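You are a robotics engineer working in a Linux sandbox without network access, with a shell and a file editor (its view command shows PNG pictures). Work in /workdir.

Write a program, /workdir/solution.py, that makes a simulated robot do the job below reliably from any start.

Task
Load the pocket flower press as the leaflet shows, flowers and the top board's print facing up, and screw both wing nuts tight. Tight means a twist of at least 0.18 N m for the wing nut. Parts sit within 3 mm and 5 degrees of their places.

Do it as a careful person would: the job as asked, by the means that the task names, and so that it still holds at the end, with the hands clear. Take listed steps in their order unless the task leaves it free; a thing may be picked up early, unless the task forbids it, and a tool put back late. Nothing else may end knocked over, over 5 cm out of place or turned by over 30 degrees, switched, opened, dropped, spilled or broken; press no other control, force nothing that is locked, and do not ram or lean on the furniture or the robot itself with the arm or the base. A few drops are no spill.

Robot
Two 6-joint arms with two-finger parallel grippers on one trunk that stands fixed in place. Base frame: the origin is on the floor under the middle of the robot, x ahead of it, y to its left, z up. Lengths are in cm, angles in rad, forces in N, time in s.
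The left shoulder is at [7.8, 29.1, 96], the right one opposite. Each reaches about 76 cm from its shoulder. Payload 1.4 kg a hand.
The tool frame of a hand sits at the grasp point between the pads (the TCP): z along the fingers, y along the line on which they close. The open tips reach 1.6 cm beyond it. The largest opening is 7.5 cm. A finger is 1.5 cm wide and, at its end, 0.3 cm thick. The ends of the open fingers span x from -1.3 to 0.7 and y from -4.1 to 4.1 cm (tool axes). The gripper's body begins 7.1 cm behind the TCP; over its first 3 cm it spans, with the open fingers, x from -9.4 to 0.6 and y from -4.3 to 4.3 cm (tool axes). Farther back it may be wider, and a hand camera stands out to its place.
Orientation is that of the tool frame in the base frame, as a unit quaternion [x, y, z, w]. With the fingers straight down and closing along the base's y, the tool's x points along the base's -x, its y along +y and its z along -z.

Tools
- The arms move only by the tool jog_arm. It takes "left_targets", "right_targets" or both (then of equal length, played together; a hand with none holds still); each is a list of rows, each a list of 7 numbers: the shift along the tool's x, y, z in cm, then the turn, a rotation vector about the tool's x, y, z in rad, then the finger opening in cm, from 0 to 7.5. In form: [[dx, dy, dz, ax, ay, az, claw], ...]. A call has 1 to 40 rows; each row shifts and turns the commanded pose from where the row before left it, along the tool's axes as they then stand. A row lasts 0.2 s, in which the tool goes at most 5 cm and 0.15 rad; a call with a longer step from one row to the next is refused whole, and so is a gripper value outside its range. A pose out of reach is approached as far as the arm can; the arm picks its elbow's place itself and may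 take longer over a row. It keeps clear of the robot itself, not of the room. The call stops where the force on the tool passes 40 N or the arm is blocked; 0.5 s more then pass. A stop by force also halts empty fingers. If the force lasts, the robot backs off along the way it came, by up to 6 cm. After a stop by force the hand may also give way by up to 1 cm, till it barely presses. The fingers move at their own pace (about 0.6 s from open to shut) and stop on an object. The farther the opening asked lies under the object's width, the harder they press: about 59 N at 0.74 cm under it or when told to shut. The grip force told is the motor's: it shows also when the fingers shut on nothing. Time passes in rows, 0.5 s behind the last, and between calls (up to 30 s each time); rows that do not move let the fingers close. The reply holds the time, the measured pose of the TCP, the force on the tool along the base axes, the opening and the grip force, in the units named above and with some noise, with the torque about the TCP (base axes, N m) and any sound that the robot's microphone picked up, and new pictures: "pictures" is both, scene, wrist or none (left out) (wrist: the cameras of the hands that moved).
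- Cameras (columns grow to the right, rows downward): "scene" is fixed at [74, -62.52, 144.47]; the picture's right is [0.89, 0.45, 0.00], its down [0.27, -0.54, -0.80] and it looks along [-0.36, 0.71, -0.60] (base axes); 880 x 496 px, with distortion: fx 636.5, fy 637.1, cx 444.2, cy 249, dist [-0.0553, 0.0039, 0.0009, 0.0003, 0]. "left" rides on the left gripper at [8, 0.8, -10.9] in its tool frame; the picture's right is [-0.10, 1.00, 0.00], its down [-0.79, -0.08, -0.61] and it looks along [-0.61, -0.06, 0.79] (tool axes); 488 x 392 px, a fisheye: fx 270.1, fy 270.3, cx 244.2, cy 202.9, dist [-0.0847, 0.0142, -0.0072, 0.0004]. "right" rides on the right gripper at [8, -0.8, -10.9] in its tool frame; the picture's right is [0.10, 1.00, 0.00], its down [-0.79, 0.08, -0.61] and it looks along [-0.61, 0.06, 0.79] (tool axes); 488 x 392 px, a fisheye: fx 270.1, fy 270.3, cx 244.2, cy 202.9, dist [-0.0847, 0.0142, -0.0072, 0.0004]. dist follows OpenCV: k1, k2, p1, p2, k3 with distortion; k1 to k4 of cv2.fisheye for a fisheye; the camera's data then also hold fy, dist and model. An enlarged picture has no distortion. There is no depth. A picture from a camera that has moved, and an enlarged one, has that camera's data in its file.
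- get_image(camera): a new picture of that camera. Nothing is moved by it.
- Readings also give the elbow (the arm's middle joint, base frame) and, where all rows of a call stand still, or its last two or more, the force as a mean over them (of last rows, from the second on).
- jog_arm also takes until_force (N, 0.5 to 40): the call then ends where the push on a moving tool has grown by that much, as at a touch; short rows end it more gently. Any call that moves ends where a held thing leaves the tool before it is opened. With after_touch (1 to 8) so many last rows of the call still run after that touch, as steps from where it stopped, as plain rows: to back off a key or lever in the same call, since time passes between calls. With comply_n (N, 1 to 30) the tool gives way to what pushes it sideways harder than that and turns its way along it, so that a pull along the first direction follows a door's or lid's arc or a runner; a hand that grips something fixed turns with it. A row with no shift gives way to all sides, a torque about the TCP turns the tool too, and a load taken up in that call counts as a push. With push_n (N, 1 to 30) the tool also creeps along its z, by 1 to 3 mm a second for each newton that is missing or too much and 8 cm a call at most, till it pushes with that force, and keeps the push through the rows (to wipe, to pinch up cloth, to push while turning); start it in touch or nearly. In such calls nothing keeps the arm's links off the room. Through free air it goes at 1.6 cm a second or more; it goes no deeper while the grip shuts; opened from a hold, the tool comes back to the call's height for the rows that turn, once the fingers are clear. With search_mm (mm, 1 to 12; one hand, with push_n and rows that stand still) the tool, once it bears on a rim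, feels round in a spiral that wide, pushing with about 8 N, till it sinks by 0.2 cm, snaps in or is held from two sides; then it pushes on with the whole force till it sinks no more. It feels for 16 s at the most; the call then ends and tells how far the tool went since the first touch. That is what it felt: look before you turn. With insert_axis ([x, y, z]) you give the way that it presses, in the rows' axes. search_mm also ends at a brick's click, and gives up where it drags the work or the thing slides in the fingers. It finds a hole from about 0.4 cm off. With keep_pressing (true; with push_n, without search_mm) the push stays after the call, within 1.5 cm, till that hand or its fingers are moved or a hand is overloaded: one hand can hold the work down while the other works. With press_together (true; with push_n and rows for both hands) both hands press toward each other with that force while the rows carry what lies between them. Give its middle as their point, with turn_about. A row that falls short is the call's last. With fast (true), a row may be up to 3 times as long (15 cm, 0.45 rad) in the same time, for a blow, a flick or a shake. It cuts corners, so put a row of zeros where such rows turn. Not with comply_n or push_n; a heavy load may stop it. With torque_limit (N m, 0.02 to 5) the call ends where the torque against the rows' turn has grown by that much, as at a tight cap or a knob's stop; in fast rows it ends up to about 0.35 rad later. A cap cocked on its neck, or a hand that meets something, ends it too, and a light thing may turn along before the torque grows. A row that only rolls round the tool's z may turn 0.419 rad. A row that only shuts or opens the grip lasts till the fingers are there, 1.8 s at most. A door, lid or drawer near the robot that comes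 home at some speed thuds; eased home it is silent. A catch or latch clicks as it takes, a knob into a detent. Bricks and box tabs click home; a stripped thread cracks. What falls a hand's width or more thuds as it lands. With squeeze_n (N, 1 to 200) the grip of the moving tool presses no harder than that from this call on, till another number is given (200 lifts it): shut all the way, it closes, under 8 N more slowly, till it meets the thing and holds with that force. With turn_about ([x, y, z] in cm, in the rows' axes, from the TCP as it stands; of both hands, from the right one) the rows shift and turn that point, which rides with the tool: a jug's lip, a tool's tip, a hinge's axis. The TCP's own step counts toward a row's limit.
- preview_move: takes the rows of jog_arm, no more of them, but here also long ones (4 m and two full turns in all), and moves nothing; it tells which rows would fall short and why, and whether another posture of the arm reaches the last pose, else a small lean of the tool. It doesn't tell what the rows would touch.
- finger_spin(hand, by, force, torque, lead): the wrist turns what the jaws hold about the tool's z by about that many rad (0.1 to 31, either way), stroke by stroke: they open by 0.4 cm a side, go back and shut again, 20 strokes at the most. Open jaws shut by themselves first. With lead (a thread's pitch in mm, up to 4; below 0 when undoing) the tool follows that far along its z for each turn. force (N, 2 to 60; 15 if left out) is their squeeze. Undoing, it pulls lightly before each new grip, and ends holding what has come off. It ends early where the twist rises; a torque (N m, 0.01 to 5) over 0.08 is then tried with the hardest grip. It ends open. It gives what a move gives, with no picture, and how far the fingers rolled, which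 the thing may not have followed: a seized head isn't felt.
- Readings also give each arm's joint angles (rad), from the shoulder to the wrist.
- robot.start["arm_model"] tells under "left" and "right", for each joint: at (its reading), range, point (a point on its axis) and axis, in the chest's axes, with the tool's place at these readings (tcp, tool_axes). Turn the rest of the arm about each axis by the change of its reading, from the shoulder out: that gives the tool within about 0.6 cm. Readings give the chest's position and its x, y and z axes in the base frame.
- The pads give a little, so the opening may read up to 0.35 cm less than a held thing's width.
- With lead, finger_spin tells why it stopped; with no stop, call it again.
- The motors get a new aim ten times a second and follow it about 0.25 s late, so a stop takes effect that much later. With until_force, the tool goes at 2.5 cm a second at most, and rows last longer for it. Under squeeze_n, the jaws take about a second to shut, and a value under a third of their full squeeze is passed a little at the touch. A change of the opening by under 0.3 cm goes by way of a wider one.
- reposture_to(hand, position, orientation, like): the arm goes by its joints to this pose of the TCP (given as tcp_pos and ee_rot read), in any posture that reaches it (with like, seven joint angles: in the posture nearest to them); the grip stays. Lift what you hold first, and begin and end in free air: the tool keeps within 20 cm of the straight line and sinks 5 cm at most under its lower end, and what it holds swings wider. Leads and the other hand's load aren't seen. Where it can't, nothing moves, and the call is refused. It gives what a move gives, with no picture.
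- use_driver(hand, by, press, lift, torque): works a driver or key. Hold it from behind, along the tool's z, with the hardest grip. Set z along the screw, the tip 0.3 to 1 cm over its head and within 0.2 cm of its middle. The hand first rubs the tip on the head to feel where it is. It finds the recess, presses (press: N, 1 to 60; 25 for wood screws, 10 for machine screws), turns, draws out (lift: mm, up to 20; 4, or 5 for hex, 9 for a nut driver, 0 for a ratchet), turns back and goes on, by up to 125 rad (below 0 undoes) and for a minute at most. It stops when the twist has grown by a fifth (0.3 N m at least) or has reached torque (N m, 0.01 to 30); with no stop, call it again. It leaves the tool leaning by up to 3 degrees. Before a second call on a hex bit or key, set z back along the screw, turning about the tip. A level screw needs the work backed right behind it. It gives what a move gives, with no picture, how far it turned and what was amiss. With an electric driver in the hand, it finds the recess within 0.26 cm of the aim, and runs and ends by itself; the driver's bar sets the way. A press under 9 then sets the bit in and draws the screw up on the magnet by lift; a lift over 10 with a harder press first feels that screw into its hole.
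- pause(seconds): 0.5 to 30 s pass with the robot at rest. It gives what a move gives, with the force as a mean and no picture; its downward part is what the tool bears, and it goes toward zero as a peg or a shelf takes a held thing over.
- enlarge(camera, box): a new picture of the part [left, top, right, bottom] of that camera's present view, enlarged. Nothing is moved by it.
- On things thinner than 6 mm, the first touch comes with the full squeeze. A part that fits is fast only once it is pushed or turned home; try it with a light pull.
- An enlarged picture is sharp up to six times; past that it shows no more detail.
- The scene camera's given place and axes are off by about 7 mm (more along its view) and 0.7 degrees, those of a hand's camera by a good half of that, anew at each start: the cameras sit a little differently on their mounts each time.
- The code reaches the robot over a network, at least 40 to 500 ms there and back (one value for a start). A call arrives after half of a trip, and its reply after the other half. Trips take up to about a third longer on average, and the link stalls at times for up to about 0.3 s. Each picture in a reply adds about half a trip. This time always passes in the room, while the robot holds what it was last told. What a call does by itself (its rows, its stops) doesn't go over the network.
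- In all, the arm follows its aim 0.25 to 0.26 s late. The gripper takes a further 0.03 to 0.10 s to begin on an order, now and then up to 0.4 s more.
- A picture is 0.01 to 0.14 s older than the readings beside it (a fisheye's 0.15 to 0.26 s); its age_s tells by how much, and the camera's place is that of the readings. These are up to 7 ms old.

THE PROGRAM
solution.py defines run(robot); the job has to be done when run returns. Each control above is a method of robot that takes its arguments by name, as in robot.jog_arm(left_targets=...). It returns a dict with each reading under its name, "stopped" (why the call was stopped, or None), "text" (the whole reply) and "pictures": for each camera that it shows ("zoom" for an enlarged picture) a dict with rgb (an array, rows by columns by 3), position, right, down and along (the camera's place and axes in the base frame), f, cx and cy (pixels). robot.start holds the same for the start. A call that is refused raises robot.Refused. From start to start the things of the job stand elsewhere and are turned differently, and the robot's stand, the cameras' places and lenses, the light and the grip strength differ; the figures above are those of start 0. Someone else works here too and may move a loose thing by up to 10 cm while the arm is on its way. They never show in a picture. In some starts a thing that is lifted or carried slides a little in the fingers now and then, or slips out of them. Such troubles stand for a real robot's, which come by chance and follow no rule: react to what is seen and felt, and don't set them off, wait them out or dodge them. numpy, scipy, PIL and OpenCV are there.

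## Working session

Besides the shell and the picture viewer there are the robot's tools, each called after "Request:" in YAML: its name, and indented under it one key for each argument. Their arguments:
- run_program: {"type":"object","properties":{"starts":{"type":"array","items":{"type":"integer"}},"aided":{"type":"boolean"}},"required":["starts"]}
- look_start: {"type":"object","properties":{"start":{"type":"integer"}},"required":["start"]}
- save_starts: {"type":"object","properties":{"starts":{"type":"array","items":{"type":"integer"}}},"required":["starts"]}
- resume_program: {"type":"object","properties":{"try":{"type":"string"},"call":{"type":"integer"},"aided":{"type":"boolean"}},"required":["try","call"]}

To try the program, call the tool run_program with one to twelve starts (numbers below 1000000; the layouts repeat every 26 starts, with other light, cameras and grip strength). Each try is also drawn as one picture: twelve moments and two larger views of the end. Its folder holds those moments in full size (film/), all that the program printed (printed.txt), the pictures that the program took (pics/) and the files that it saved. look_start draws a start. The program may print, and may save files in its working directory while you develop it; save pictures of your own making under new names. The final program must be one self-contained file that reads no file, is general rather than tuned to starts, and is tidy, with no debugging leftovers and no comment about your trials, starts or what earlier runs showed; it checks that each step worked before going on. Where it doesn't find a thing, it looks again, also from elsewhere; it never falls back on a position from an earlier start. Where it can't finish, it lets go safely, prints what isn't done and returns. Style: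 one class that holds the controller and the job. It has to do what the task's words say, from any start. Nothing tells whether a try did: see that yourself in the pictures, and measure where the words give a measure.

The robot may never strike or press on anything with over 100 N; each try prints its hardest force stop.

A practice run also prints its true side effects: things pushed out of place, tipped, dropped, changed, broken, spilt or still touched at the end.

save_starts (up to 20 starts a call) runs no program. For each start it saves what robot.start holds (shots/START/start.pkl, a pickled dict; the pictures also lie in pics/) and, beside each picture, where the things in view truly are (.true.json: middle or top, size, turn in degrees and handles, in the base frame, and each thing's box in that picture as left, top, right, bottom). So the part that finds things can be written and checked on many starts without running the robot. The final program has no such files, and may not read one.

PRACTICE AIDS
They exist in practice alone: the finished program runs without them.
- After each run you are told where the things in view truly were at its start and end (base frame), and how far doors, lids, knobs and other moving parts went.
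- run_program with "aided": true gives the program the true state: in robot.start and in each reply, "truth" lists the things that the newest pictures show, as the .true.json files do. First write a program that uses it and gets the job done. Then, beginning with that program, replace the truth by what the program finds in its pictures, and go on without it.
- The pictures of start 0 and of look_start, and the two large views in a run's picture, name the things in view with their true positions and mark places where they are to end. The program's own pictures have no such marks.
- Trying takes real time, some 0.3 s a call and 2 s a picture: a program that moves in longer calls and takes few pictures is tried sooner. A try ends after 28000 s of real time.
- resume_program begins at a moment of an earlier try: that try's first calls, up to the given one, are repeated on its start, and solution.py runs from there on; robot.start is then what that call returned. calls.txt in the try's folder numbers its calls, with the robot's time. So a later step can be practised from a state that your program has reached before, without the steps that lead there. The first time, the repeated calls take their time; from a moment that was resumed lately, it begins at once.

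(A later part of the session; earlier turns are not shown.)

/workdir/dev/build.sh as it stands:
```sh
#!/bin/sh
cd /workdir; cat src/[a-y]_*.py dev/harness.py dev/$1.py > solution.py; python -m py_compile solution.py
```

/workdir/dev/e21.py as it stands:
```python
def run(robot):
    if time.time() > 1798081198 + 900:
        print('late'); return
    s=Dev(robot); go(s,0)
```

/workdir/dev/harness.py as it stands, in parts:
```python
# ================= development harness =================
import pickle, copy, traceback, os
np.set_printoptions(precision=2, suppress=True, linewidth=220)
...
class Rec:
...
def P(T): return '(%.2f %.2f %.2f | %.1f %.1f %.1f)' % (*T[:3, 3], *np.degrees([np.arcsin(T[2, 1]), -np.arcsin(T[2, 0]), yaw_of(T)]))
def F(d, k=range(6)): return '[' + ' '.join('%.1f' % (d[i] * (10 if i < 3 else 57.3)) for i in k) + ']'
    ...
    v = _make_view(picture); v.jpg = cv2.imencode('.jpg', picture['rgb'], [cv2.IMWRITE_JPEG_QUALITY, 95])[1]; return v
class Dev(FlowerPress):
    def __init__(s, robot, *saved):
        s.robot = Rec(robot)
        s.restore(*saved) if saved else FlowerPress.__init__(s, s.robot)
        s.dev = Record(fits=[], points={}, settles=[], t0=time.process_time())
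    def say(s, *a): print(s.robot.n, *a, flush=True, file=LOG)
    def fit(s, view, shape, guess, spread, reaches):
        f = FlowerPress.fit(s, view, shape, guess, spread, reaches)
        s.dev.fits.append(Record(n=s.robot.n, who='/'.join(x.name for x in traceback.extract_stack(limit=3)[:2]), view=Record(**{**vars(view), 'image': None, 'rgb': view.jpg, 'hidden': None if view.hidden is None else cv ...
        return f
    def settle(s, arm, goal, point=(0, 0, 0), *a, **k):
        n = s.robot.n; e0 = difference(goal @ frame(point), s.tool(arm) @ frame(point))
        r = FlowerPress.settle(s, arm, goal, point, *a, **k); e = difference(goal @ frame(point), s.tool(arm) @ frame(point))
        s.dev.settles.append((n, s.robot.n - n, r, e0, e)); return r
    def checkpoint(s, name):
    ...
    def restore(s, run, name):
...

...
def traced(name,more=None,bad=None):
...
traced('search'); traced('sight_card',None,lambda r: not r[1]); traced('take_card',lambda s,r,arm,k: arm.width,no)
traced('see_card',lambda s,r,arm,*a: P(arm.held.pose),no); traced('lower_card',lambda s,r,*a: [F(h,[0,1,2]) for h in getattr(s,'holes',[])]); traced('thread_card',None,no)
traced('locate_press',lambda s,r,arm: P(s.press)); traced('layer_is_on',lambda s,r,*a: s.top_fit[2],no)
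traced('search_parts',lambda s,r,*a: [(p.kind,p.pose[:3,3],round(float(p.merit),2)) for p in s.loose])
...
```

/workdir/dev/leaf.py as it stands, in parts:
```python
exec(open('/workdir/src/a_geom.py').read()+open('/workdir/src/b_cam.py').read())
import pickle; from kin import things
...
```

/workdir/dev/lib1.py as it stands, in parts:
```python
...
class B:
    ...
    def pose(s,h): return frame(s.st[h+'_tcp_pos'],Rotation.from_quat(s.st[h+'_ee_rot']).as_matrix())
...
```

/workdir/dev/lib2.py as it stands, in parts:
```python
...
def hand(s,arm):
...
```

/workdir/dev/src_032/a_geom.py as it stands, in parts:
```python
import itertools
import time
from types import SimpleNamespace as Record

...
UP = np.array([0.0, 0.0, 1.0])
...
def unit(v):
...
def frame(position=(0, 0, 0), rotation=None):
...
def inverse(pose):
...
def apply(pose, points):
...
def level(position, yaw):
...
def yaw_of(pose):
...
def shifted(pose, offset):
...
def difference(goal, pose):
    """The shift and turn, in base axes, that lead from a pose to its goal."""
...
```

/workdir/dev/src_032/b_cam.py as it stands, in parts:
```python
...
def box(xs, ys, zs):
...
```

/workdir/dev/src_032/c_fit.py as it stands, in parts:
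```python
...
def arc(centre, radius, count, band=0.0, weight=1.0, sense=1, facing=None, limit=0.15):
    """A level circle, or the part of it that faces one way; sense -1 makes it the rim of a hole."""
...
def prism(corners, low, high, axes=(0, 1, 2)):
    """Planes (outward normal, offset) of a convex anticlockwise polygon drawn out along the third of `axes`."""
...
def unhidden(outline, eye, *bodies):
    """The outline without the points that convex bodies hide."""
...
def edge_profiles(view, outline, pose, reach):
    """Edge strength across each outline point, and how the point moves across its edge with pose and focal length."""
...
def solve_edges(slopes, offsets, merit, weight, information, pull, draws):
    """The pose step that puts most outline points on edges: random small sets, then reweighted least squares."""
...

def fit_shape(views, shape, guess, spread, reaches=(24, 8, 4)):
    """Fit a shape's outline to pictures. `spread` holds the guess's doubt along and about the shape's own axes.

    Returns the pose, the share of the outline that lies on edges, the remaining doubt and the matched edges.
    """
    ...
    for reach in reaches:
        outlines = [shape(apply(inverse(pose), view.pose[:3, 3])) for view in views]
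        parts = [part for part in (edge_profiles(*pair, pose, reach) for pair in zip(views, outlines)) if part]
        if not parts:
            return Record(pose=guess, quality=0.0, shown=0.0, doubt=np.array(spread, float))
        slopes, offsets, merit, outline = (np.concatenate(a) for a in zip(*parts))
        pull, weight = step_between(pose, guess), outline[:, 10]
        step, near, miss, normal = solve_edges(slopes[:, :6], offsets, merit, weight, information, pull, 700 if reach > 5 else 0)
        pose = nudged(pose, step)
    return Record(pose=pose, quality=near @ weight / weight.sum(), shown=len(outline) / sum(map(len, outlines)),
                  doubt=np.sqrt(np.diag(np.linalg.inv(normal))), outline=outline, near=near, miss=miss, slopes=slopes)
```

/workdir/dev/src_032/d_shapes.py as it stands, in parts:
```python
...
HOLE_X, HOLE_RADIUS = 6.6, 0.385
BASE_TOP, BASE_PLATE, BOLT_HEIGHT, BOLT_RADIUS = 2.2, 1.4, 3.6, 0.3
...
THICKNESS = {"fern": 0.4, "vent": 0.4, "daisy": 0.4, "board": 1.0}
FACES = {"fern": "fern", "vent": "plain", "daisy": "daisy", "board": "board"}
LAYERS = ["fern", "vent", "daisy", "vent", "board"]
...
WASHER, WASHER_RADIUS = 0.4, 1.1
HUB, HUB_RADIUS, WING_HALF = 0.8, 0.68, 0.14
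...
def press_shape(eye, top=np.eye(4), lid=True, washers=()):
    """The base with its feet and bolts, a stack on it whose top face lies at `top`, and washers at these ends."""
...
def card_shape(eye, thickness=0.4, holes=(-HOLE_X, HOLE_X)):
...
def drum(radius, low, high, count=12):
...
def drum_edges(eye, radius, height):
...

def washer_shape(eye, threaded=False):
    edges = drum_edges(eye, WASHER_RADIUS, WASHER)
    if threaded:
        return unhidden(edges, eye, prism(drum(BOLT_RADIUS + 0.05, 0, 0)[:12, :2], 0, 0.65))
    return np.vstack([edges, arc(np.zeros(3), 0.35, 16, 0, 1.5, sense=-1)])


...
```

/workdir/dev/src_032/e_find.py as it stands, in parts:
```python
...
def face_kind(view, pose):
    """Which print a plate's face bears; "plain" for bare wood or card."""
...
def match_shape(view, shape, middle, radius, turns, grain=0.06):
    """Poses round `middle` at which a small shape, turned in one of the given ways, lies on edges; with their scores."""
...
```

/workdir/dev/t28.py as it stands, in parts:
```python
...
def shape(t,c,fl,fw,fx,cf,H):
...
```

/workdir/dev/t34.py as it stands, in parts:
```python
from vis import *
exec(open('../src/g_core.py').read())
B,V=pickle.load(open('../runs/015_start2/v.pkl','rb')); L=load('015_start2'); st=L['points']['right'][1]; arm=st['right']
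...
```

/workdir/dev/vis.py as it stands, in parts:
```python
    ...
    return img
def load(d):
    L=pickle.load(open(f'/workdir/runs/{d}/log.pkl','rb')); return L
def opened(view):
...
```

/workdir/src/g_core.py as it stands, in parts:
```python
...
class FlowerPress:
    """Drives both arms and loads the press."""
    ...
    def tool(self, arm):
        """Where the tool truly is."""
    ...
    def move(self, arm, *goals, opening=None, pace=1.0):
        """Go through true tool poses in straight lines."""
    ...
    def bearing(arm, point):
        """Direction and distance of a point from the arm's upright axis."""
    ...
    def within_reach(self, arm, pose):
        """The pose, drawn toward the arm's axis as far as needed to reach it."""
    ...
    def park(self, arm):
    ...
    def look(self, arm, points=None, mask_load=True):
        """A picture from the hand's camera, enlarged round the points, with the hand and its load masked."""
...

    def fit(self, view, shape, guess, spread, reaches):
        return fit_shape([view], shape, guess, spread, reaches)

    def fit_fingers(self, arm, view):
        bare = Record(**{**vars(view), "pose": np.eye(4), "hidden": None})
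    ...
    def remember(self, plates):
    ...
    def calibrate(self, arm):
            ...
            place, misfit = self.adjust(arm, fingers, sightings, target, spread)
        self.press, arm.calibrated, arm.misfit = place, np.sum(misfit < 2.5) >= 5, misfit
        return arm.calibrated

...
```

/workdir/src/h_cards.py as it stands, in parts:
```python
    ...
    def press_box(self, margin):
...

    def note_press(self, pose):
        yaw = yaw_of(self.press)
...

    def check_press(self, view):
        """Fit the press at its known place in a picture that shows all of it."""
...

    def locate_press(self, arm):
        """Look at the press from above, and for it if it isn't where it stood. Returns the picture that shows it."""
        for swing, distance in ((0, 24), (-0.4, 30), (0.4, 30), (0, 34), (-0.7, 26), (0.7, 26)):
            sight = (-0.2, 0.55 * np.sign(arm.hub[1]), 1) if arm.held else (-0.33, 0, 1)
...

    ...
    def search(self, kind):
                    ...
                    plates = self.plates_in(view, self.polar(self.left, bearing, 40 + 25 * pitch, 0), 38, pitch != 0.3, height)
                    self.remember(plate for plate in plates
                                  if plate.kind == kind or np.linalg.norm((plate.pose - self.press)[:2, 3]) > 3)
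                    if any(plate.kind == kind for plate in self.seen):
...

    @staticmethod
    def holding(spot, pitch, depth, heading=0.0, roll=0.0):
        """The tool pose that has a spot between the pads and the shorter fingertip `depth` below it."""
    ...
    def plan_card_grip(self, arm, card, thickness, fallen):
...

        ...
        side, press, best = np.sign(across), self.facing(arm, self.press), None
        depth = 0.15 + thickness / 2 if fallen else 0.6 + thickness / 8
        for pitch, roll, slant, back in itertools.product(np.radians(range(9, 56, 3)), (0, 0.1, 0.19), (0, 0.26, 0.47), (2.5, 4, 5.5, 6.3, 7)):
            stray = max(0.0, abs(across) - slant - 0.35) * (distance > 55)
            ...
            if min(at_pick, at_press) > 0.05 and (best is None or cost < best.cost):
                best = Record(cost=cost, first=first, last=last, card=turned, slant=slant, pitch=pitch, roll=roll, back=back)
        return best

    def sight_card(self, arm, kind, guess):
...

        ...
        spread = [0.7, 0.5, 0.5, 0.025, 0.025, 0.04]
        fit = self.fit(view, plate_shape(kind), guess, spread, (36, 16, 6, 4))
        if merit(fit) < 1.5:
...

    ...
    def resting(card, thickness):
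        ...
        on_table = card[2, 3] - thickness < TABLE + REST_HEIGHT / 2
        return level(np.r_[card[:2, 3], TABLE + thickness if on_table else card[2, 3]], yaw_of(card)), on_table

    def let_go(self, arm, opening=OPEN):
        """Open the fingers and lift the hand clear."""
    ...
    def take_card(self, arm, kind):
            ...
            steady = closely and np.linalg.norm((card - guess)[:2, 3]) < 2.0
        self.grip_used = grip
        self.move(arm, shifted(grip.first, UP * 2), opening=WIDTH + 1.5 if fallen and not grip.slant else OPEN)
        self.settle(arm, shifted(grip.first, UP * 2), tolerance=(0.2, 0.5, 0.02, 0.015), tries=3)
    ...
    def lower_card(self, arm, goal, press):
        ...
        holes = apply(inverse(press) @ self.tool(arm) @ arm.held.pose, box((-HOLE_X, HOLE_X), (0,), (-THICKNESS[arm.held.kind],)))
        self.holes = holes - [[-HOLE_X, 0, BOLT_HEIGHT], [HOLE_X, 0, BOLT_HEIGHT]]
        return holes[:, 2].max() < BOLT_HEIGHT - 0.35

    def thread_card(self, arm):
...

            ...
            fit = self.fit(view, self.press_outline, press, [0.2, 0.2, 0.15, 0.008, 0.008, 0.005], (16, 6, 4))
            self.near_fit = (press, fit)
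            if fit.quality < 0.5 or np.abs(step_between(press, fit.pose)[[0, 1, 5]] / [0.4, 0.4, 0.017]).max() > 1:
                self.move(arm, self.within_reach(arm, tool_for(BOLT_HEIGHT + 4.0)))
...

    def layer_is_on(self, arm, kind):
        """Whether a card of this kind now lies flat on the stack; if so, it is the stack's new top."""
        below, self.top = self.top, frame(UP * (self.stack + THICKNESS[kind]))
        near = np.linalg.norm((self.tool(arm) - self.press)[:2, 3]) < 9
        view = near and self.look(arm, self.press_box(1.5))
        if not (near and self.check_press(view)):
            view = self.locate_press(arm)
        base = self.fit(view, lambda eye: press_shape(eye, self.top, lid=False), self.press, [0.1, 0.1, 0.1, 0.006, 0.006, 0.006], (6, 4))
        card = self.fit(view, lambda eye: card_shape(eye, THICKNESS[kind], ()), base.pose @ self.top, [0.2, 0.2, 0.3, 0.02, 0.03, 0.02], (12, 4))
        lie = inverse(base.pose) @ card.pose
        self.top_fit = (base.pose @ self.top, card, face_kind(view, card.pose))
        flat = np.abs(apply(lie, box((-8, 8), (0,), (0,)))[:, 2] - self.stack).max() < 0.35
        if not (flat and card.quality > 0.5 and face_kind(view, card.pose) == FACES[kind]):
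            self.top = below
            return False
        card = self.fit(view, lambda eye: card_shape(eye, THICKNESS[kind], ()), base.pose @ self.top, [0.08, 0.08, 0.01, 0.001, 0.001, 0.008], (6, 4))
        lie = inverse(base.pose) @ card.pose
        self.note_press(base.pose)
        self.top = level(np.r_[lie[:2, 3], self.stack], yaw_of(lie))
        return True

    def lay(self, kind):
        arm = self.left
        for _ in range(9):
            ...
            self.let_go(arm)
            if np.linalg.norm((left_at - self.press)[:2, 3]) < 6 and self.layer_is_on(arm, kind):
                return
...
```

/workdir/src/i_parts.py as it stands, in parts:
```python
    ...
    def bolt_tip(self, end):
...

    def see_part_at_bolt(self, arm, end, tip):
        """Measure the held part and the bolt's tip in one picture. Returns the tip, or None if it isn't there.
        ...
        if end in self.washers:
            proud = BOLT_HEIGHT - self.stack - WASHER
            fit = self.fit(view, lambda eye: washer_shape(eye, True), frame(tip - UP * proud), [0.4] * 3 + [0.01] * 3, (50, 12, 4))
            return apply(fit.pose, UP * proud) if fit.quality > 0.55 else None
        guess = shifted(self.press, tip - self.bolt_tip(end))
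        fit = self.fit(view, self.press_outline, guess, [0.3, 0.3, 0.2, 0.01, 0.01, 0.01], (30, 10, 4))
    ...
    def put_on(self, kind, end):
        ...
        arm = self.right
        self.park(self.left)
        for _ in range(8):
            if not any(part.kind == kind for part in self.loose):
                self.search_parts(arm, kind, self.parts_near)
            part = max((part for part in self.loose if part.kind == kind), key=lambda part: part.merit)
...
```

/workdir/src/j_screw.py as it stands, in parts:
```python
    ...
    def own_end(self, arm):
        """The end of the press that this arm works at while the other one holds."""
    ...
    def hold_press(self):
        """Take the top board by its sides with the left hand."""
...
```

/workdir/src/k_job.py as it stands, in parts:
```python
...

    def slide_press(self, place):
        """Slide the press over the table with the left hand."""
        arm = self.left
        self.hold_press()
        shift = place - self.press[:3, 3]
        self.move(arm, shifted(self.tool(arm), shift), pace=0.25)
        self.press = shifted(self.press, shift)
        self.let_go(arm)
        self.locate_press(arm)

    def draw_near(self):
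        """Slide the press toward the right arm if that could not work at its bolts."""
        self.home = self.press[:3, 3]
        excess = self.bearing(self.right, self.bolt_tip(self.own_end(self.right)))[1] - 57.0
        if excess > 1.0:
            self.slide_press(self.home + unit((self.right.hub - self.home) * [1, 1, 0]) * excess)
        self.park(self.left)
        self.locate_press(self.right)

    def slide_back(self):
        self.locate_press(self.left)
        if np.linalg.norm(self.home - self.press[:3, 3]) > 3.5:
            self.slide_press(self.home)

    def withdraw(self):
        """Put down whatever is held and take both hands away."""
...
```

```bash
cd /workdir/dev; cat > t53.py <<'E'
from vis import *
import glob,os
N={'pocket press base':1,'fern blotter':1,'daisy blotter':1,'top board':1,'vent card':2,'thick washer':2,'wing nut':2}
for run in sorted(sum([glob.glob('/workdir/runs/%s_*'%a) for a in sys.argv[1:]],[])):
    try: L=load(os.path.basename(run))
    except Exception as e: continue
    known={}; out=[]; hands=[]
    for r in L['log']:
        hs=[np.array(r[h+'_tcp_pos']) for h in('left','right') if h+'_tcp_pos' in r]; hands=hs or hands
        for t in r.get('truth') or []:
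            if t['name']=='drying rest': continue
            c=np.array(t['centre']); k=known.setdefault(t['name'],[])
            if all(np.linalg.norm(c-p)>0.8 for p in k):
                far=not hands or min(np.linalg.norm(h-c) for h in hands)>9
                if far and len(k)>=N.get(t['name'],1) and c[2]<79.0: out.append('%d %s %s (was %s)'%(r['n'],t['name'][:12],c,k[0]))
                k.append(c)
    print(os.path.basename(run),len(L['log']),out[:2])
print(known.keys())
E
python t53.py 02 031 032 033 2>&1 | cut -c1-200; ls /workdir/runs | wc -l
```

```text
031_start1 281 ['61 vent card [ 38.2 -10.7  77.8] (was [49.8 11.2 77.8])']
031_start12 74 []
031_start23 756 []
031_start6 479 ['478 vent card [39.7 10.8 78.9] (was [53.7 24.7 77.8])']
032_start26 389 []
032_start29 745 ['408 fern blotter [44.  -0.7 78.5] (was [64.4 -8.9 77.8])', '510 waxed sheet [30.2 23.4 76. ] (was [26.9 17.  76. ])']
032_start30 589 ['418 vent card [39.   2.7 78.8] (was [46.7 10.6 77.8])', '420 pocket press [38.9  2.7 78.9] (was [40.5  4.3 78.9])']
032_start31 711 ['506 pocket press [35.6 12.5 78.9] (was [44.3  0.6 78.9])', '506 fern blotter [35.6 12.5 78.4] (was [ 63.8 -13.3  77.8])']
032_start32 710 ['520 waxed sheet [35.6 46.2 76. ] (was [30.4 34.6 76. ])', '525 waxed sheet [37.1 47.4 76. ] (was [30.4 34.6 76. ])']
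032_start33 336 []
032_start34 217 ['157 top board [39.1 33.8 77.3] (was [43.  37.3 78.1])']
032_start35 540 []
032_start37 697 ['372 fern blotter [43.9 -3.6 78.5] (was [ 66.9 -11.   77.8])', '374 vent card [43.9 -3.6 78.8] (was [46.3  8.3 77.8])']
032_start41 672 ['511 waxed sheet [27.4 25.1 76. ] (was [26.9 24.  76. ])', '531 waxed sheet [31.6 32.3 76. ] (was [26.9 24.  76. ])']
032_start45 328 []
032_start48 714 ['392 vent card [40.2  1.5 78.8] (was [51.2  9.9 77.8])', '507 waxed sheet [38.2 18.8 76. ] (was [26.9 17.  76. ])']
033_start26 561 []
033_start27 579 ['61 vent card [ 37.6 -11.   78.4] (was [49.8 11.2 77.8])']
033_start28 277 []
033_start30 560 ['394 fern blotter [39.   3.9 78.7] (was [55.9 -8.5 77.8])']
033_start32 677 []
033_start33 417 ['409 peg board [ 67.6 -20.1  77. ] (was [ 56.8 -16.9  77. ])']
033_start34 575 []
033_start36 509 ['337 fern blotter [42.4  7.  78.4] (was [60.  -4.2 77.8])']
033_start43 618 ['429 fern blotter [41.8  5.1 78.7] (was [66.7 -4.3 77.8])']
033_start45 195 ['51 fern blotter [70.4 -2.2 78. ] (was [68.8 -0.8 77.8])']
033_start49 608 []
033_start51 417 ['401 waxed sheet [25.5 24.6 76. ] (was [26.9 24.  76. ])']
dict_keys(['pocket press base', 'fern blotter', 'vent card', 'daisy blotter', 'top board', 'thick washer', 'wing nut', 'waxed sheet', 'peg board', 'press leaflet', 'paper cup', 'petal card', 'grass se
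71
```

```bash
cd /workdir; cp -r src dev/src_033; python - <<'E'
import re
def sub(path,a,b,count=1):
    s=open(path).read(); assert a in s,(path,a); open(path,'w').write(s.replace(a,b) if count==0 else s.replace(a,b,count))
# single-view fit, no wrapper
sub('src/c_fit.py','''def fit_shape(views, shape, guess, spread, reaches=(24, 8, 4)):
    """Fit a shape's outline to pictures.''','''def fit_shape(view, shape, guess, spread, reaches):
    """Fit a shape's outline to a picture.''')
sub('src/c_fit.py','''        outlines = [shape(apply(inverse(pose), view.pose[:3, 3])) for view in views]
        parts = [part for part in (edge_profiles(*pair, pose, reach) for pair in zip(views, outlines)) if part]
        if not parts:
            return Record(pose=guess, quality=0.0, shown=0.0, doubt=np.array(spread, float))
        slopes, offsets, merit, outline = (np.concatenate(a) for a in zip(*parts))
''','''        whole = shape(apply(inverse(pose), view.pose[:3, 3]))
        edges = edge_profiles(view, whole, pose, reach)
        if edges is None:
            return Record(pose=guess, quality=0.0, shown=0.0)
        slopes, offsets, merit, outline = edges
''')
sub('src/c_fit.py','''    return Record(pose=pose, quality=near @ weight / weight.sum(), shown=len(outline) / sum(map(len, outlines)),
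                  doubt=np.sqrt(np.diag(np.linalg.inv(normal))), outline=outline, near=near, miss=miss, slopes=slopes)''',
'''    return Record(pose=pose, quality=near @ weight / weight.sum(), shown=len(outline) / len(whole),
                  outline=outline, near=near, miss=miss, slopes=slopes)''')
sub('src/c_fit.py','''        step, near, miss, normal = solve_edges(slopes[:, :6], offsets, merit, weight, information, pull, 700 if reach > 5 else 0)''','''        step, near, miss, _ = solve_edges(slopes[:, :6], offsets, merit, weight, information, pull, 700 if reach > 5 else 0)''')
sub('src/c_fit.py','the share of the outline that lies on edges, the remaining doubt and the matched edges.','the share of the outline that lies on edges, the share that shows, and the matched edges.')
sub('src/e_find.py','fit_shape([view],','fit_shape(view,',0)
sub('src/g_core.py','''    def fit(self, view, shape, guess, spread, reaches):
        return fit_shape([view], shape, guess, spread, reaches)

    def fit_fingers(self, arm, view):''','''    @staticmethod
    def fit_fingers(arm, view):''')
for f in 'g_core h_cards i_parts j_screw'.split(): sub('src/%s.py'%f,'self.fit(','fit_shape(',0)
sub('src/a_geom.py','import time\n','')
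sub('src/g_core.py','self.press, arm.calibrated, arm.misfit = place, np.sum(misfit < 2.5) >= 5, misfit','self.press, arm.calibrated = place, np.sum(misfit < 2.5) >= 5')
sub('src/h_cards.py','        self.grip_used = grip\n','')
sub('src/h_cards.py','            self.near_fit = (press, fit)\n','')
sub('src/h_cards.py','        self.holes = holes - [[-HOLE_X, 0, BOLT_HEIGHT], [HOLE_X, 0, BOLT_HEIGHT]]\n','')
sub('src/h_cards.py','best = Record(cost=cost, first=first, last=last, card=turned, slant=slant, pitch=pitch, roll=roll, back=back)','best = Record(cost=cost, first=first, last=last, card=turned, slant=slant)')

# layer check from up to three views
s=open('src/h_cards.py').read()
a=s.index('    def layer_is_on'); b=s.index('    def lay(self')
s=s[:a]+'''    def layer_is_on(self, arm, kind):
        """Whether a card of this kind now lies flat on the stack; if so, it is the stack's new top."""
        def outline(eye):
            return card_shape(eye, THICKNESS[kind], ())

        below, self.top = self.top, frame(UP * (self.stack + THICKNESS[kind]))
        for attempt in range(3):
            view = None if attempt else self.look(arm, self.press_box(1.5))
            if view is None or not self.check_press(view):
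                view = self.locate_press(arm, attempt)
            base = fit_shape(view, lambda eye: press_shape(eye, self.top, lid=False), self.press, [0.1, 0.1, 0.1, 0.006, 0.006, 0.006], (6, 4))
            card = fit_shape(view, outline, base.pose @ self.top, [0.2, 0.2, 0.3, 0.02, 0.03, 0.02], (12, 4))
            ends = apply(inverse(base.pose) @ card.pose, box((-8, 8), (0,), (0,)))
            if np.abs(ends[:, 2] - self.stack).max() < 0.5 and card.quality > 0.5 and face_kind(view, card.pose) == FACES[kind]:
                card = fit_shape(view, outline, base.pose @ self.top, [0.08, 0.08, 0.01, 0.001, 0.001, 0.008], (6, 4))
                lie = inverse(base.pose) @ card.pose
                self.note_press(base.pose)
                self.top = level(np.r_[lie[:2, 3], self.stack], yaw_of(lie))
                return True
        self.top = below
        return False

'''+s[b:]
open('src/h_cards.py','w').write(s)
sub('src/h_cards.py','''    def locate_press(self, arm):''','''    def locate_press(self, arm, skip=0):''')
sub('src/h_cards.py','''(0, 34), (-0.7, 26), (0.7, 26)):''','''(0, 34), (-0.7, 26), (0.7, 26))[skip:]:''')
sub('src/h_cards.py','''        depth = 0.15 + thickness / 2 if fallen else 0.6 + thickness / 8
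''','''        depth = thickness / 2 + (-0.03 if self.over_press(card, 4) else 0.15) if fallen else 0.6 + thickness / 8
''')
sub('src/h_cards.py','''    @staticmethod
    def resting(card, thickness):''','''    def resting(self, card, thickness):''')
sub('src/h_cards.py','''yaw_of(card)), on_table
''','''yaw_of(card)), on_table or self.over_press(card, 4)
''')
sub('src/h_cards.py','''    def note_press(self, pose):''','''    def over_press(self, pose, radius):
        return np.linalg.norm((pose - self.press)[:2, 3]) < radius

    def note_press(self, pose):''')
sub('src/h_cards.py','''                    self.remember(plate for plate in plates
                                  if plate.kind == kind or np.linalg.norm((plate.pose - self.press)[:2, 3]) > 3)''','''                    self.remember(plate for plate in plates if plate.kind == kind or not self.over_press(plate.pose, 3))''')
sub('src/h_cards.py','if np.linalg.norm((left_at - self.press)[:2, 3]) < 6 and self.layer_is_on','if self.over_press(left_at, 6) and self.layer_is_on')

# washer under a held nut
sub('src/i_parts.py','''            proud = BOLT_HEIGHT - self.stack - WASHER
            fit = fit_shape(view, lambda eye: washer_shape(eye, True), frame(tip - UP * proud), [0.4] * 3 + [0.01] * 3, (50, 12, 4))
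            return apply(fit.pose, UP * proud) if fit.quality > 0.55 else None
''','''            return self.tip_by_washer(view, tip, view.tool @ held.pose)
''')
sub('src/i_parts.py','''    def see_part_at_bolt(self''','''    def tip_by_washer(self, view, tip, nut):
        """A bolt's tip by the washer round it, which lies about where it did or has been drawn along under the nut."""
        proud = UP * (BOLT_HEIGHT - self.stack - WASHER)
        fits = [fit_shape(view, threaded_washer, frame(tip - proud), [0.4] * 3 + [0.01] * 3, (50, 12, 4)),
                fit_shape(view, threaded_washer, nut @ frame(UP * (0.13 - HUB) - proud), [0.3] * 3 + [0.03] * 3, (30, 10, 4))]
        if max(fit.quality for fit in fits) < 0.7:
            matches = sorted(match_shape(view, threaded_washer, tip - proud, 2.5, [np.eye(3)]), key=lambda match: -match.score)
            fits += [fit_shape(view, threaded_washer, match.pose, [0.4] * 3 + [0.02] * 3, (30, 10, 4)) for match in matches[:2]]
        fit = max(fits, key=lambda fit: fit.quality)
        return apply(fit.pose, proud) if fit.quality > 0.6 else None

    def see_part_at_bolt(self''')
sub('src/i_parts.py','lambda eye: washer_shape(eye, True)','threaded_washer')
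sub('src/d_shapes.py','''def washer_shape(eye, threaded=False):
    edges = drum_edges(eye, WASHER_RADIUS, WASHER)
    if threaded:
        return unhidden(edges, eye, prism(drum(BOLT_RADIUS + 0.05, 0, 0)[:12, :2], 0, 0.65))
    return np.vstack([edges, arc(np.zeros(3), 0.35, 16, 0, 1.5, sense=-1)])
''','''def washer_shape(eye):
    return np.vstack([drum_edges(eye, WASHER_RADIUS, WASHER), arc(np.zeros(3), 0.35, 16, 0, 1.5, sense=-1)])


def threaded_washer(eye):
    """A washer with the bolt standing in its hole."""
    return unhidden(drum_edges(eye, WASHER_RADIUS, WASHER), eye, prism(drum(BOLT_RADIUS + 0.05, 0, 0)[:12, :2], 0, 0.65))
''')
sub('src/i_parts.py','''        self.park(self.left)
        for _ in range(8):''','''        self.park(self.left)
        self.locate_press(arm)
        for _ in range(8):''')
sub('src/k_job.py','''        self.park(self.left)
        self.locate_press(self.right)

    def slide_back''','''
    def slide_back''')
s=open('src/k_job.py').read()
a=s.index('    def slide_press'); b=s.index('    def withdraw')
s=s[:a]+'''    def slide_press(self, place):
        """Slide the press over the table to a pose, with the left hand."""
        arm = self.left
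        self.hold_press()
        self.move(arm, self.within_reach(arm, place @ inverse(self.press) @ self.tool(arm)), pace=0.25)
        self.press = place
        self.let_go(arm)
        self.locate_press(arm)

    def draw_near(self):
        """Slide the press toward the right arm if that could not work at its bolts."""
        self.home = self.press
        excess = self.bearing(self.right, self.bolt_tip(self.own_end(self.right)))[1] - 57.0
        if excess > 1.0:
            self.slide_press(shifted(self.press, unit((self.right.hub - self.press[:3, 3]) * [1, 1, 0]) * excess))

    def slide_back(self):
        """Return the press to where it stood if the work has shifted or turned it far."""
        self.locate_press(self.left)
        for _ in range(2):
            way = difference(self.home, self.press)
            if np.linalg.norm(way[:3]) > 3.5 or abs(way[5]) > 0.38:
                self.slide_press(self.home)

'''+s[b:]
open('src/k_job.py','w').write(s)
open('src/z_run.py','w').write('''

def run(robot):
    FlowerPress(robot).run()
''')

h=open('dev/harness.py').read()
h=h.replace('import pickle, copy','import time, pickle, copy')
a=h.index('    def fit(s, view'); b=h.index('    def settle(s')
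h=h[:a]+h[b:]
h=h.replace('''class Dev(FlowerPress):''','''_fit_shape = fit_shape
def fit_shape(view, shape, guess, spread, reaches):
    f = _fit_shape(view, shape, guess, spread, reaches); who = '/'.join(x.name for x in traceback.extract_stack(limit=3)[:2]); s = Dev.it
    if 'identify' not in who and 'find_parts' not in who:
        s.dev.fits.append(Record(n=s.robot.n, who=who, view=Record(**{**vars(view), 'image': None, 'rgb': view.jpg, 'hidden': None if view.hidden is None else cv2.imencode('.png', view.hidden.astype(np.uint8))[1]}), guess=guess, spread=spread, reaches=reaches, fit=Record(**{k: v.astype(np.float32) if k in ('outline', 'near') else v for k, v in vars(f).items() if k not in ('slopes', 'miss')})))
    return f
class Dev(FlowerPress):''')
h=h.replace("        s.robot = Rec(robot)\n","        s.robot = Rec(robot); Dev.it = s\n")
h=h.replace("lambda s,r,*a: [F(h,[0,1,2]) for h in getattr(s,'holes',[])]","lambda s,r,arm,goal,press: [F(h,[0,1,2]) for h in apply(inverse(press)@s.tool(arm)@arm.held.pose,box((-HOLE_X,HOLE_X),(0,),(-THICKNESS[arm.held.kind],)))-[[-HOLE_X,0,BOLT_HEIGHT],[HOLE_X,0,BOLT_HEIGHT]]]")
h=h.replace("traced('locate_press',lambda s,r,arm: P(s.press)); traced('layer_is_on',lambda s,r,*a: s.top_fit[2],no)","traced('locate_press',lambda s,r,*a: P(s.press)); traced('layer_is_on',None,no)")
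open('dev/harness.py','w').write(h)
E
grep -n "doubt" src/*.py | head -20; cat dev/mock.py
```

```text
src/c_fit.py:159:    """Fit a shape's outline to a picture. `spread` holds the guess's doubt along and about the shape's own axes.
src/i_parts.py:19:    def sight_part(self, arm, kind, guess, doubt):
src/i_parts.py:20:        """The pose of a standing washer or nut that is within about `doubt` of a guess, or None."""
src/i_parts.py:21:        view = self.look(arm, apply(guess, drum(1.8 + 3 * doubt, -1.0, 1.2)))
src/i_parts.py:22:        fit = fit_shape(view, PARTS[kind].shape, guess, [doubt] * 3 + [0.015, 0.015, 0.5 * doubt], (50, 12, 4))
src/i_parts.py:75:        for height, doubt in ((4.0, 0.5), (0.0, 0.2), (0.0, 0.15), (0.0, 0.15)):
src/i_parts.py:85:            pose = self.sight_part(arm, kind, pose, doubt)
# kinematic mock for the screwing logic
import glob,pickle,sys
exec(compile(''.join(open(f).read() for f in sorted(glob.glob('/workdir/src/[a-y]_*.py'))),'all','exec'))
np.set_printoptions(precision=2,suppress=True,linewidth=200)
class Mock:
    class Refused(Exception): pass
    def __init__(s,fp): s.fp=fp; s.q={a.side:a.read.copy() for a in fp.arms}; s.w={'left':7.5,'right':7.5}; s.t=0; s.nut={}; s.tw=0; s.n=0; s.minm=9
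    def jog_arm(s,**k):
        side='left' if 'left_targets' in k else 'right'; arm=getattr(s.fp,side); T=forward(arm,s.q[side]); stopped=None; s.n+=1
        for r in k[side+'_targets']:
            assert np.linalg.norm(r[:3])<=5 and np.linalg.norm(r[3:6])<=.15
            T2=nudged(T,np.array(r[:6])); q,m=joints_for(arm,T2); s.minm=min(s.minm,m); s.t+=.2
            hd=lambda T: yaw_of(T@frame(rotation=turn(UP*np.pi/2)))
            N=s.nut.get(side)
            if N and r[6]==0 and N.on:
                d=wrap(hd(T)-hd(T2)); N.yaw-=d; N.left-=d; s.tw=max(0.05,-N.left*4)
                s.w[side]=3.25 if s.fp.by_tips(level((0,0,0),N.yaw),hd(T2)-np.pi/2) else 1.25
            else: s.w[side]=r[6] or 5.15; s.tw=0
            T=T2; s.q[side]=q
            if s.tw>k.get('torque_limit',9): stopped='torque'; break
        s.t+=.7; out=dict(stopped=stopped,text='')
        for a in s.fp.arms:
            P=forward(a,s.q[a.side]); out.update({a.side+'_joint angles':np.insert(s.q[a.side],2,0),a.side+'_tcp_pos':P[:3,3],a.side+'_ee_rot':Rotation.from_matrix(P[:3,:3]).as_quat(),a.side+'_width':s.w[a.side],a.side+'_torque':[0,0,s.tw]})
        return out
class T(FlowerPress):
    def locate_press(s,arm): s.travel(arm,s.viewpoint(arm,s.press[:3,3],0,.1,0,24))
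    def sight_nut(s,arm,guess):
        N=s.robot.nut[arm.side]; N.on=True; gap=N.left/2/np.pi*.1-.05
        return level(s.bolt_tip(s.own_end(arm))+UP*(.25+gap),N.yaw),gap
    def plan_hold(s,arm,end,nut):
        r=FlowerPress.plan_hold(s,arm,end,nut); print("hold p%d in%d tips%d"%(np.degrees(r.pitch),np.degrees(wrap(r.low-yaw_of(s.press)-(end>0)*np.pi)),s.by_tips(nut,r.low)),end=" "); return r
    def plan_swing(s,*a):
        r=FlowerPress.plan_swing(s,*a); print(np.degrees([r.pitch,r.low,r.high]).round(),end=' '); return r
from kin import things
st=pickle.load(open('/workdir/runs/031_start23/log.pkl','rb'))['points']['s10'][1]
import copy
for i in map(int,sys.argv[1:]):
    fp=T.__new__(T); vars(fp).update(copy.deepcopy(st)); b=[t for t in things(i) if t['name']=='pocket press base'][0]
    fp.press=level([*b['centre'][:2],78.2],wrap(np.radians(b['yaw']),np.pi)); fp.robot=Mock(fp)
    for a in fp.arms: a.aim=a.read.copy()
    print(i,end=' '); fp.draw_near()
    for arm in (fp.right,fp.left):
        fp.robot.nut[arm.side]=Record(yaw=i*.7,left=37.,on=False); t=fp.robot.t; n=fp.robot.n
        fp.tighten(arm,.56 if arm is fp.right else .36); print('t%.0f n%d m%.2f'%(fp.robot.t-t,fp.robot.n-n,fp.robot.minm),end=' | ')
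    print()
```

```bash
cd /workdir/dev; python mock.py 2 7 12 2>&1 | cut -c1-220; cd ..; sh dev/build.sh e20; cat src/*.py > /tmp/final.py; python -m pyflakes /tmp/final.py 2>&1 | head; cat > dev/t54.py <<'E'
import glob,pickle,sys,os
exec(compile(''.join(open(f).read() for f in sorted(glob.glob('/workdir/src/[a-y]_*.py'))),'all','exec'))
src=open('vis.py').read(); exec(src[src.index('def load'):src.index('def tcp')])
# offline check of tip_by_washer and layer_is_on on logged pictures
L=load('033_start28'); fp=FlowerPress.__new__(FlowerPress); vars(fp).update(L['points']['s9'][1])
for n in (240,252):
    g=[f for f in L['fits'] if f.n==n]; print(fp.tip_by_washer(opened(g[-1].view),g[-1].guess[:3,3]+UP*.6,g[0].fit.pose))
L=load('033_start45')
for k,kind in enumerate(LAYERS):
    if 's%d'%(k+1) not in L['points']: break
    n0,st=L['points']['s%d'%(k+1)]; vars(fp).update(st)
    g=[f for f in L['fits'] if f.n>n0 and f.who.endswith('layer_is_on')][0]
    fp.press=g.guess; fp.look=lambda *a: opened(g.view); fp.locate_press=lambda *a: opened(g.view)
    print(kind,g.n,fp.layer_is_on(fp.left,kind))
E
cd dev; python t54.py
```

```text
2 [ 24.  -2. 106.] t246 n71 m0.29 | [ 24.  -2. 106.] hold p34 in-112 tips1 [ 30. -82.  27.] t245 n70 m0.29 | 
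7 [ 30.  -3. 102.] t246 n71 m0.11 | [ 30.  -3. 102.] hold p34 in-89 tips1 [ 30. -82.  27.] t246 n70 m0.11 | 
12 [ 21.  -3. 106.] t249 n73 m0.23 | [ 21.  -3. 106.] hold p34 in-70 tips1 [ 30. -86.  23.] t243 n70 m0.23 | 
python3.13: No module named pyflakes
[47.75484572  1.61626178 81.65654652]
[47.50013195  0.72760972 81.86664622]
fern 94 True
vent 117 True
daisy 142 True
```

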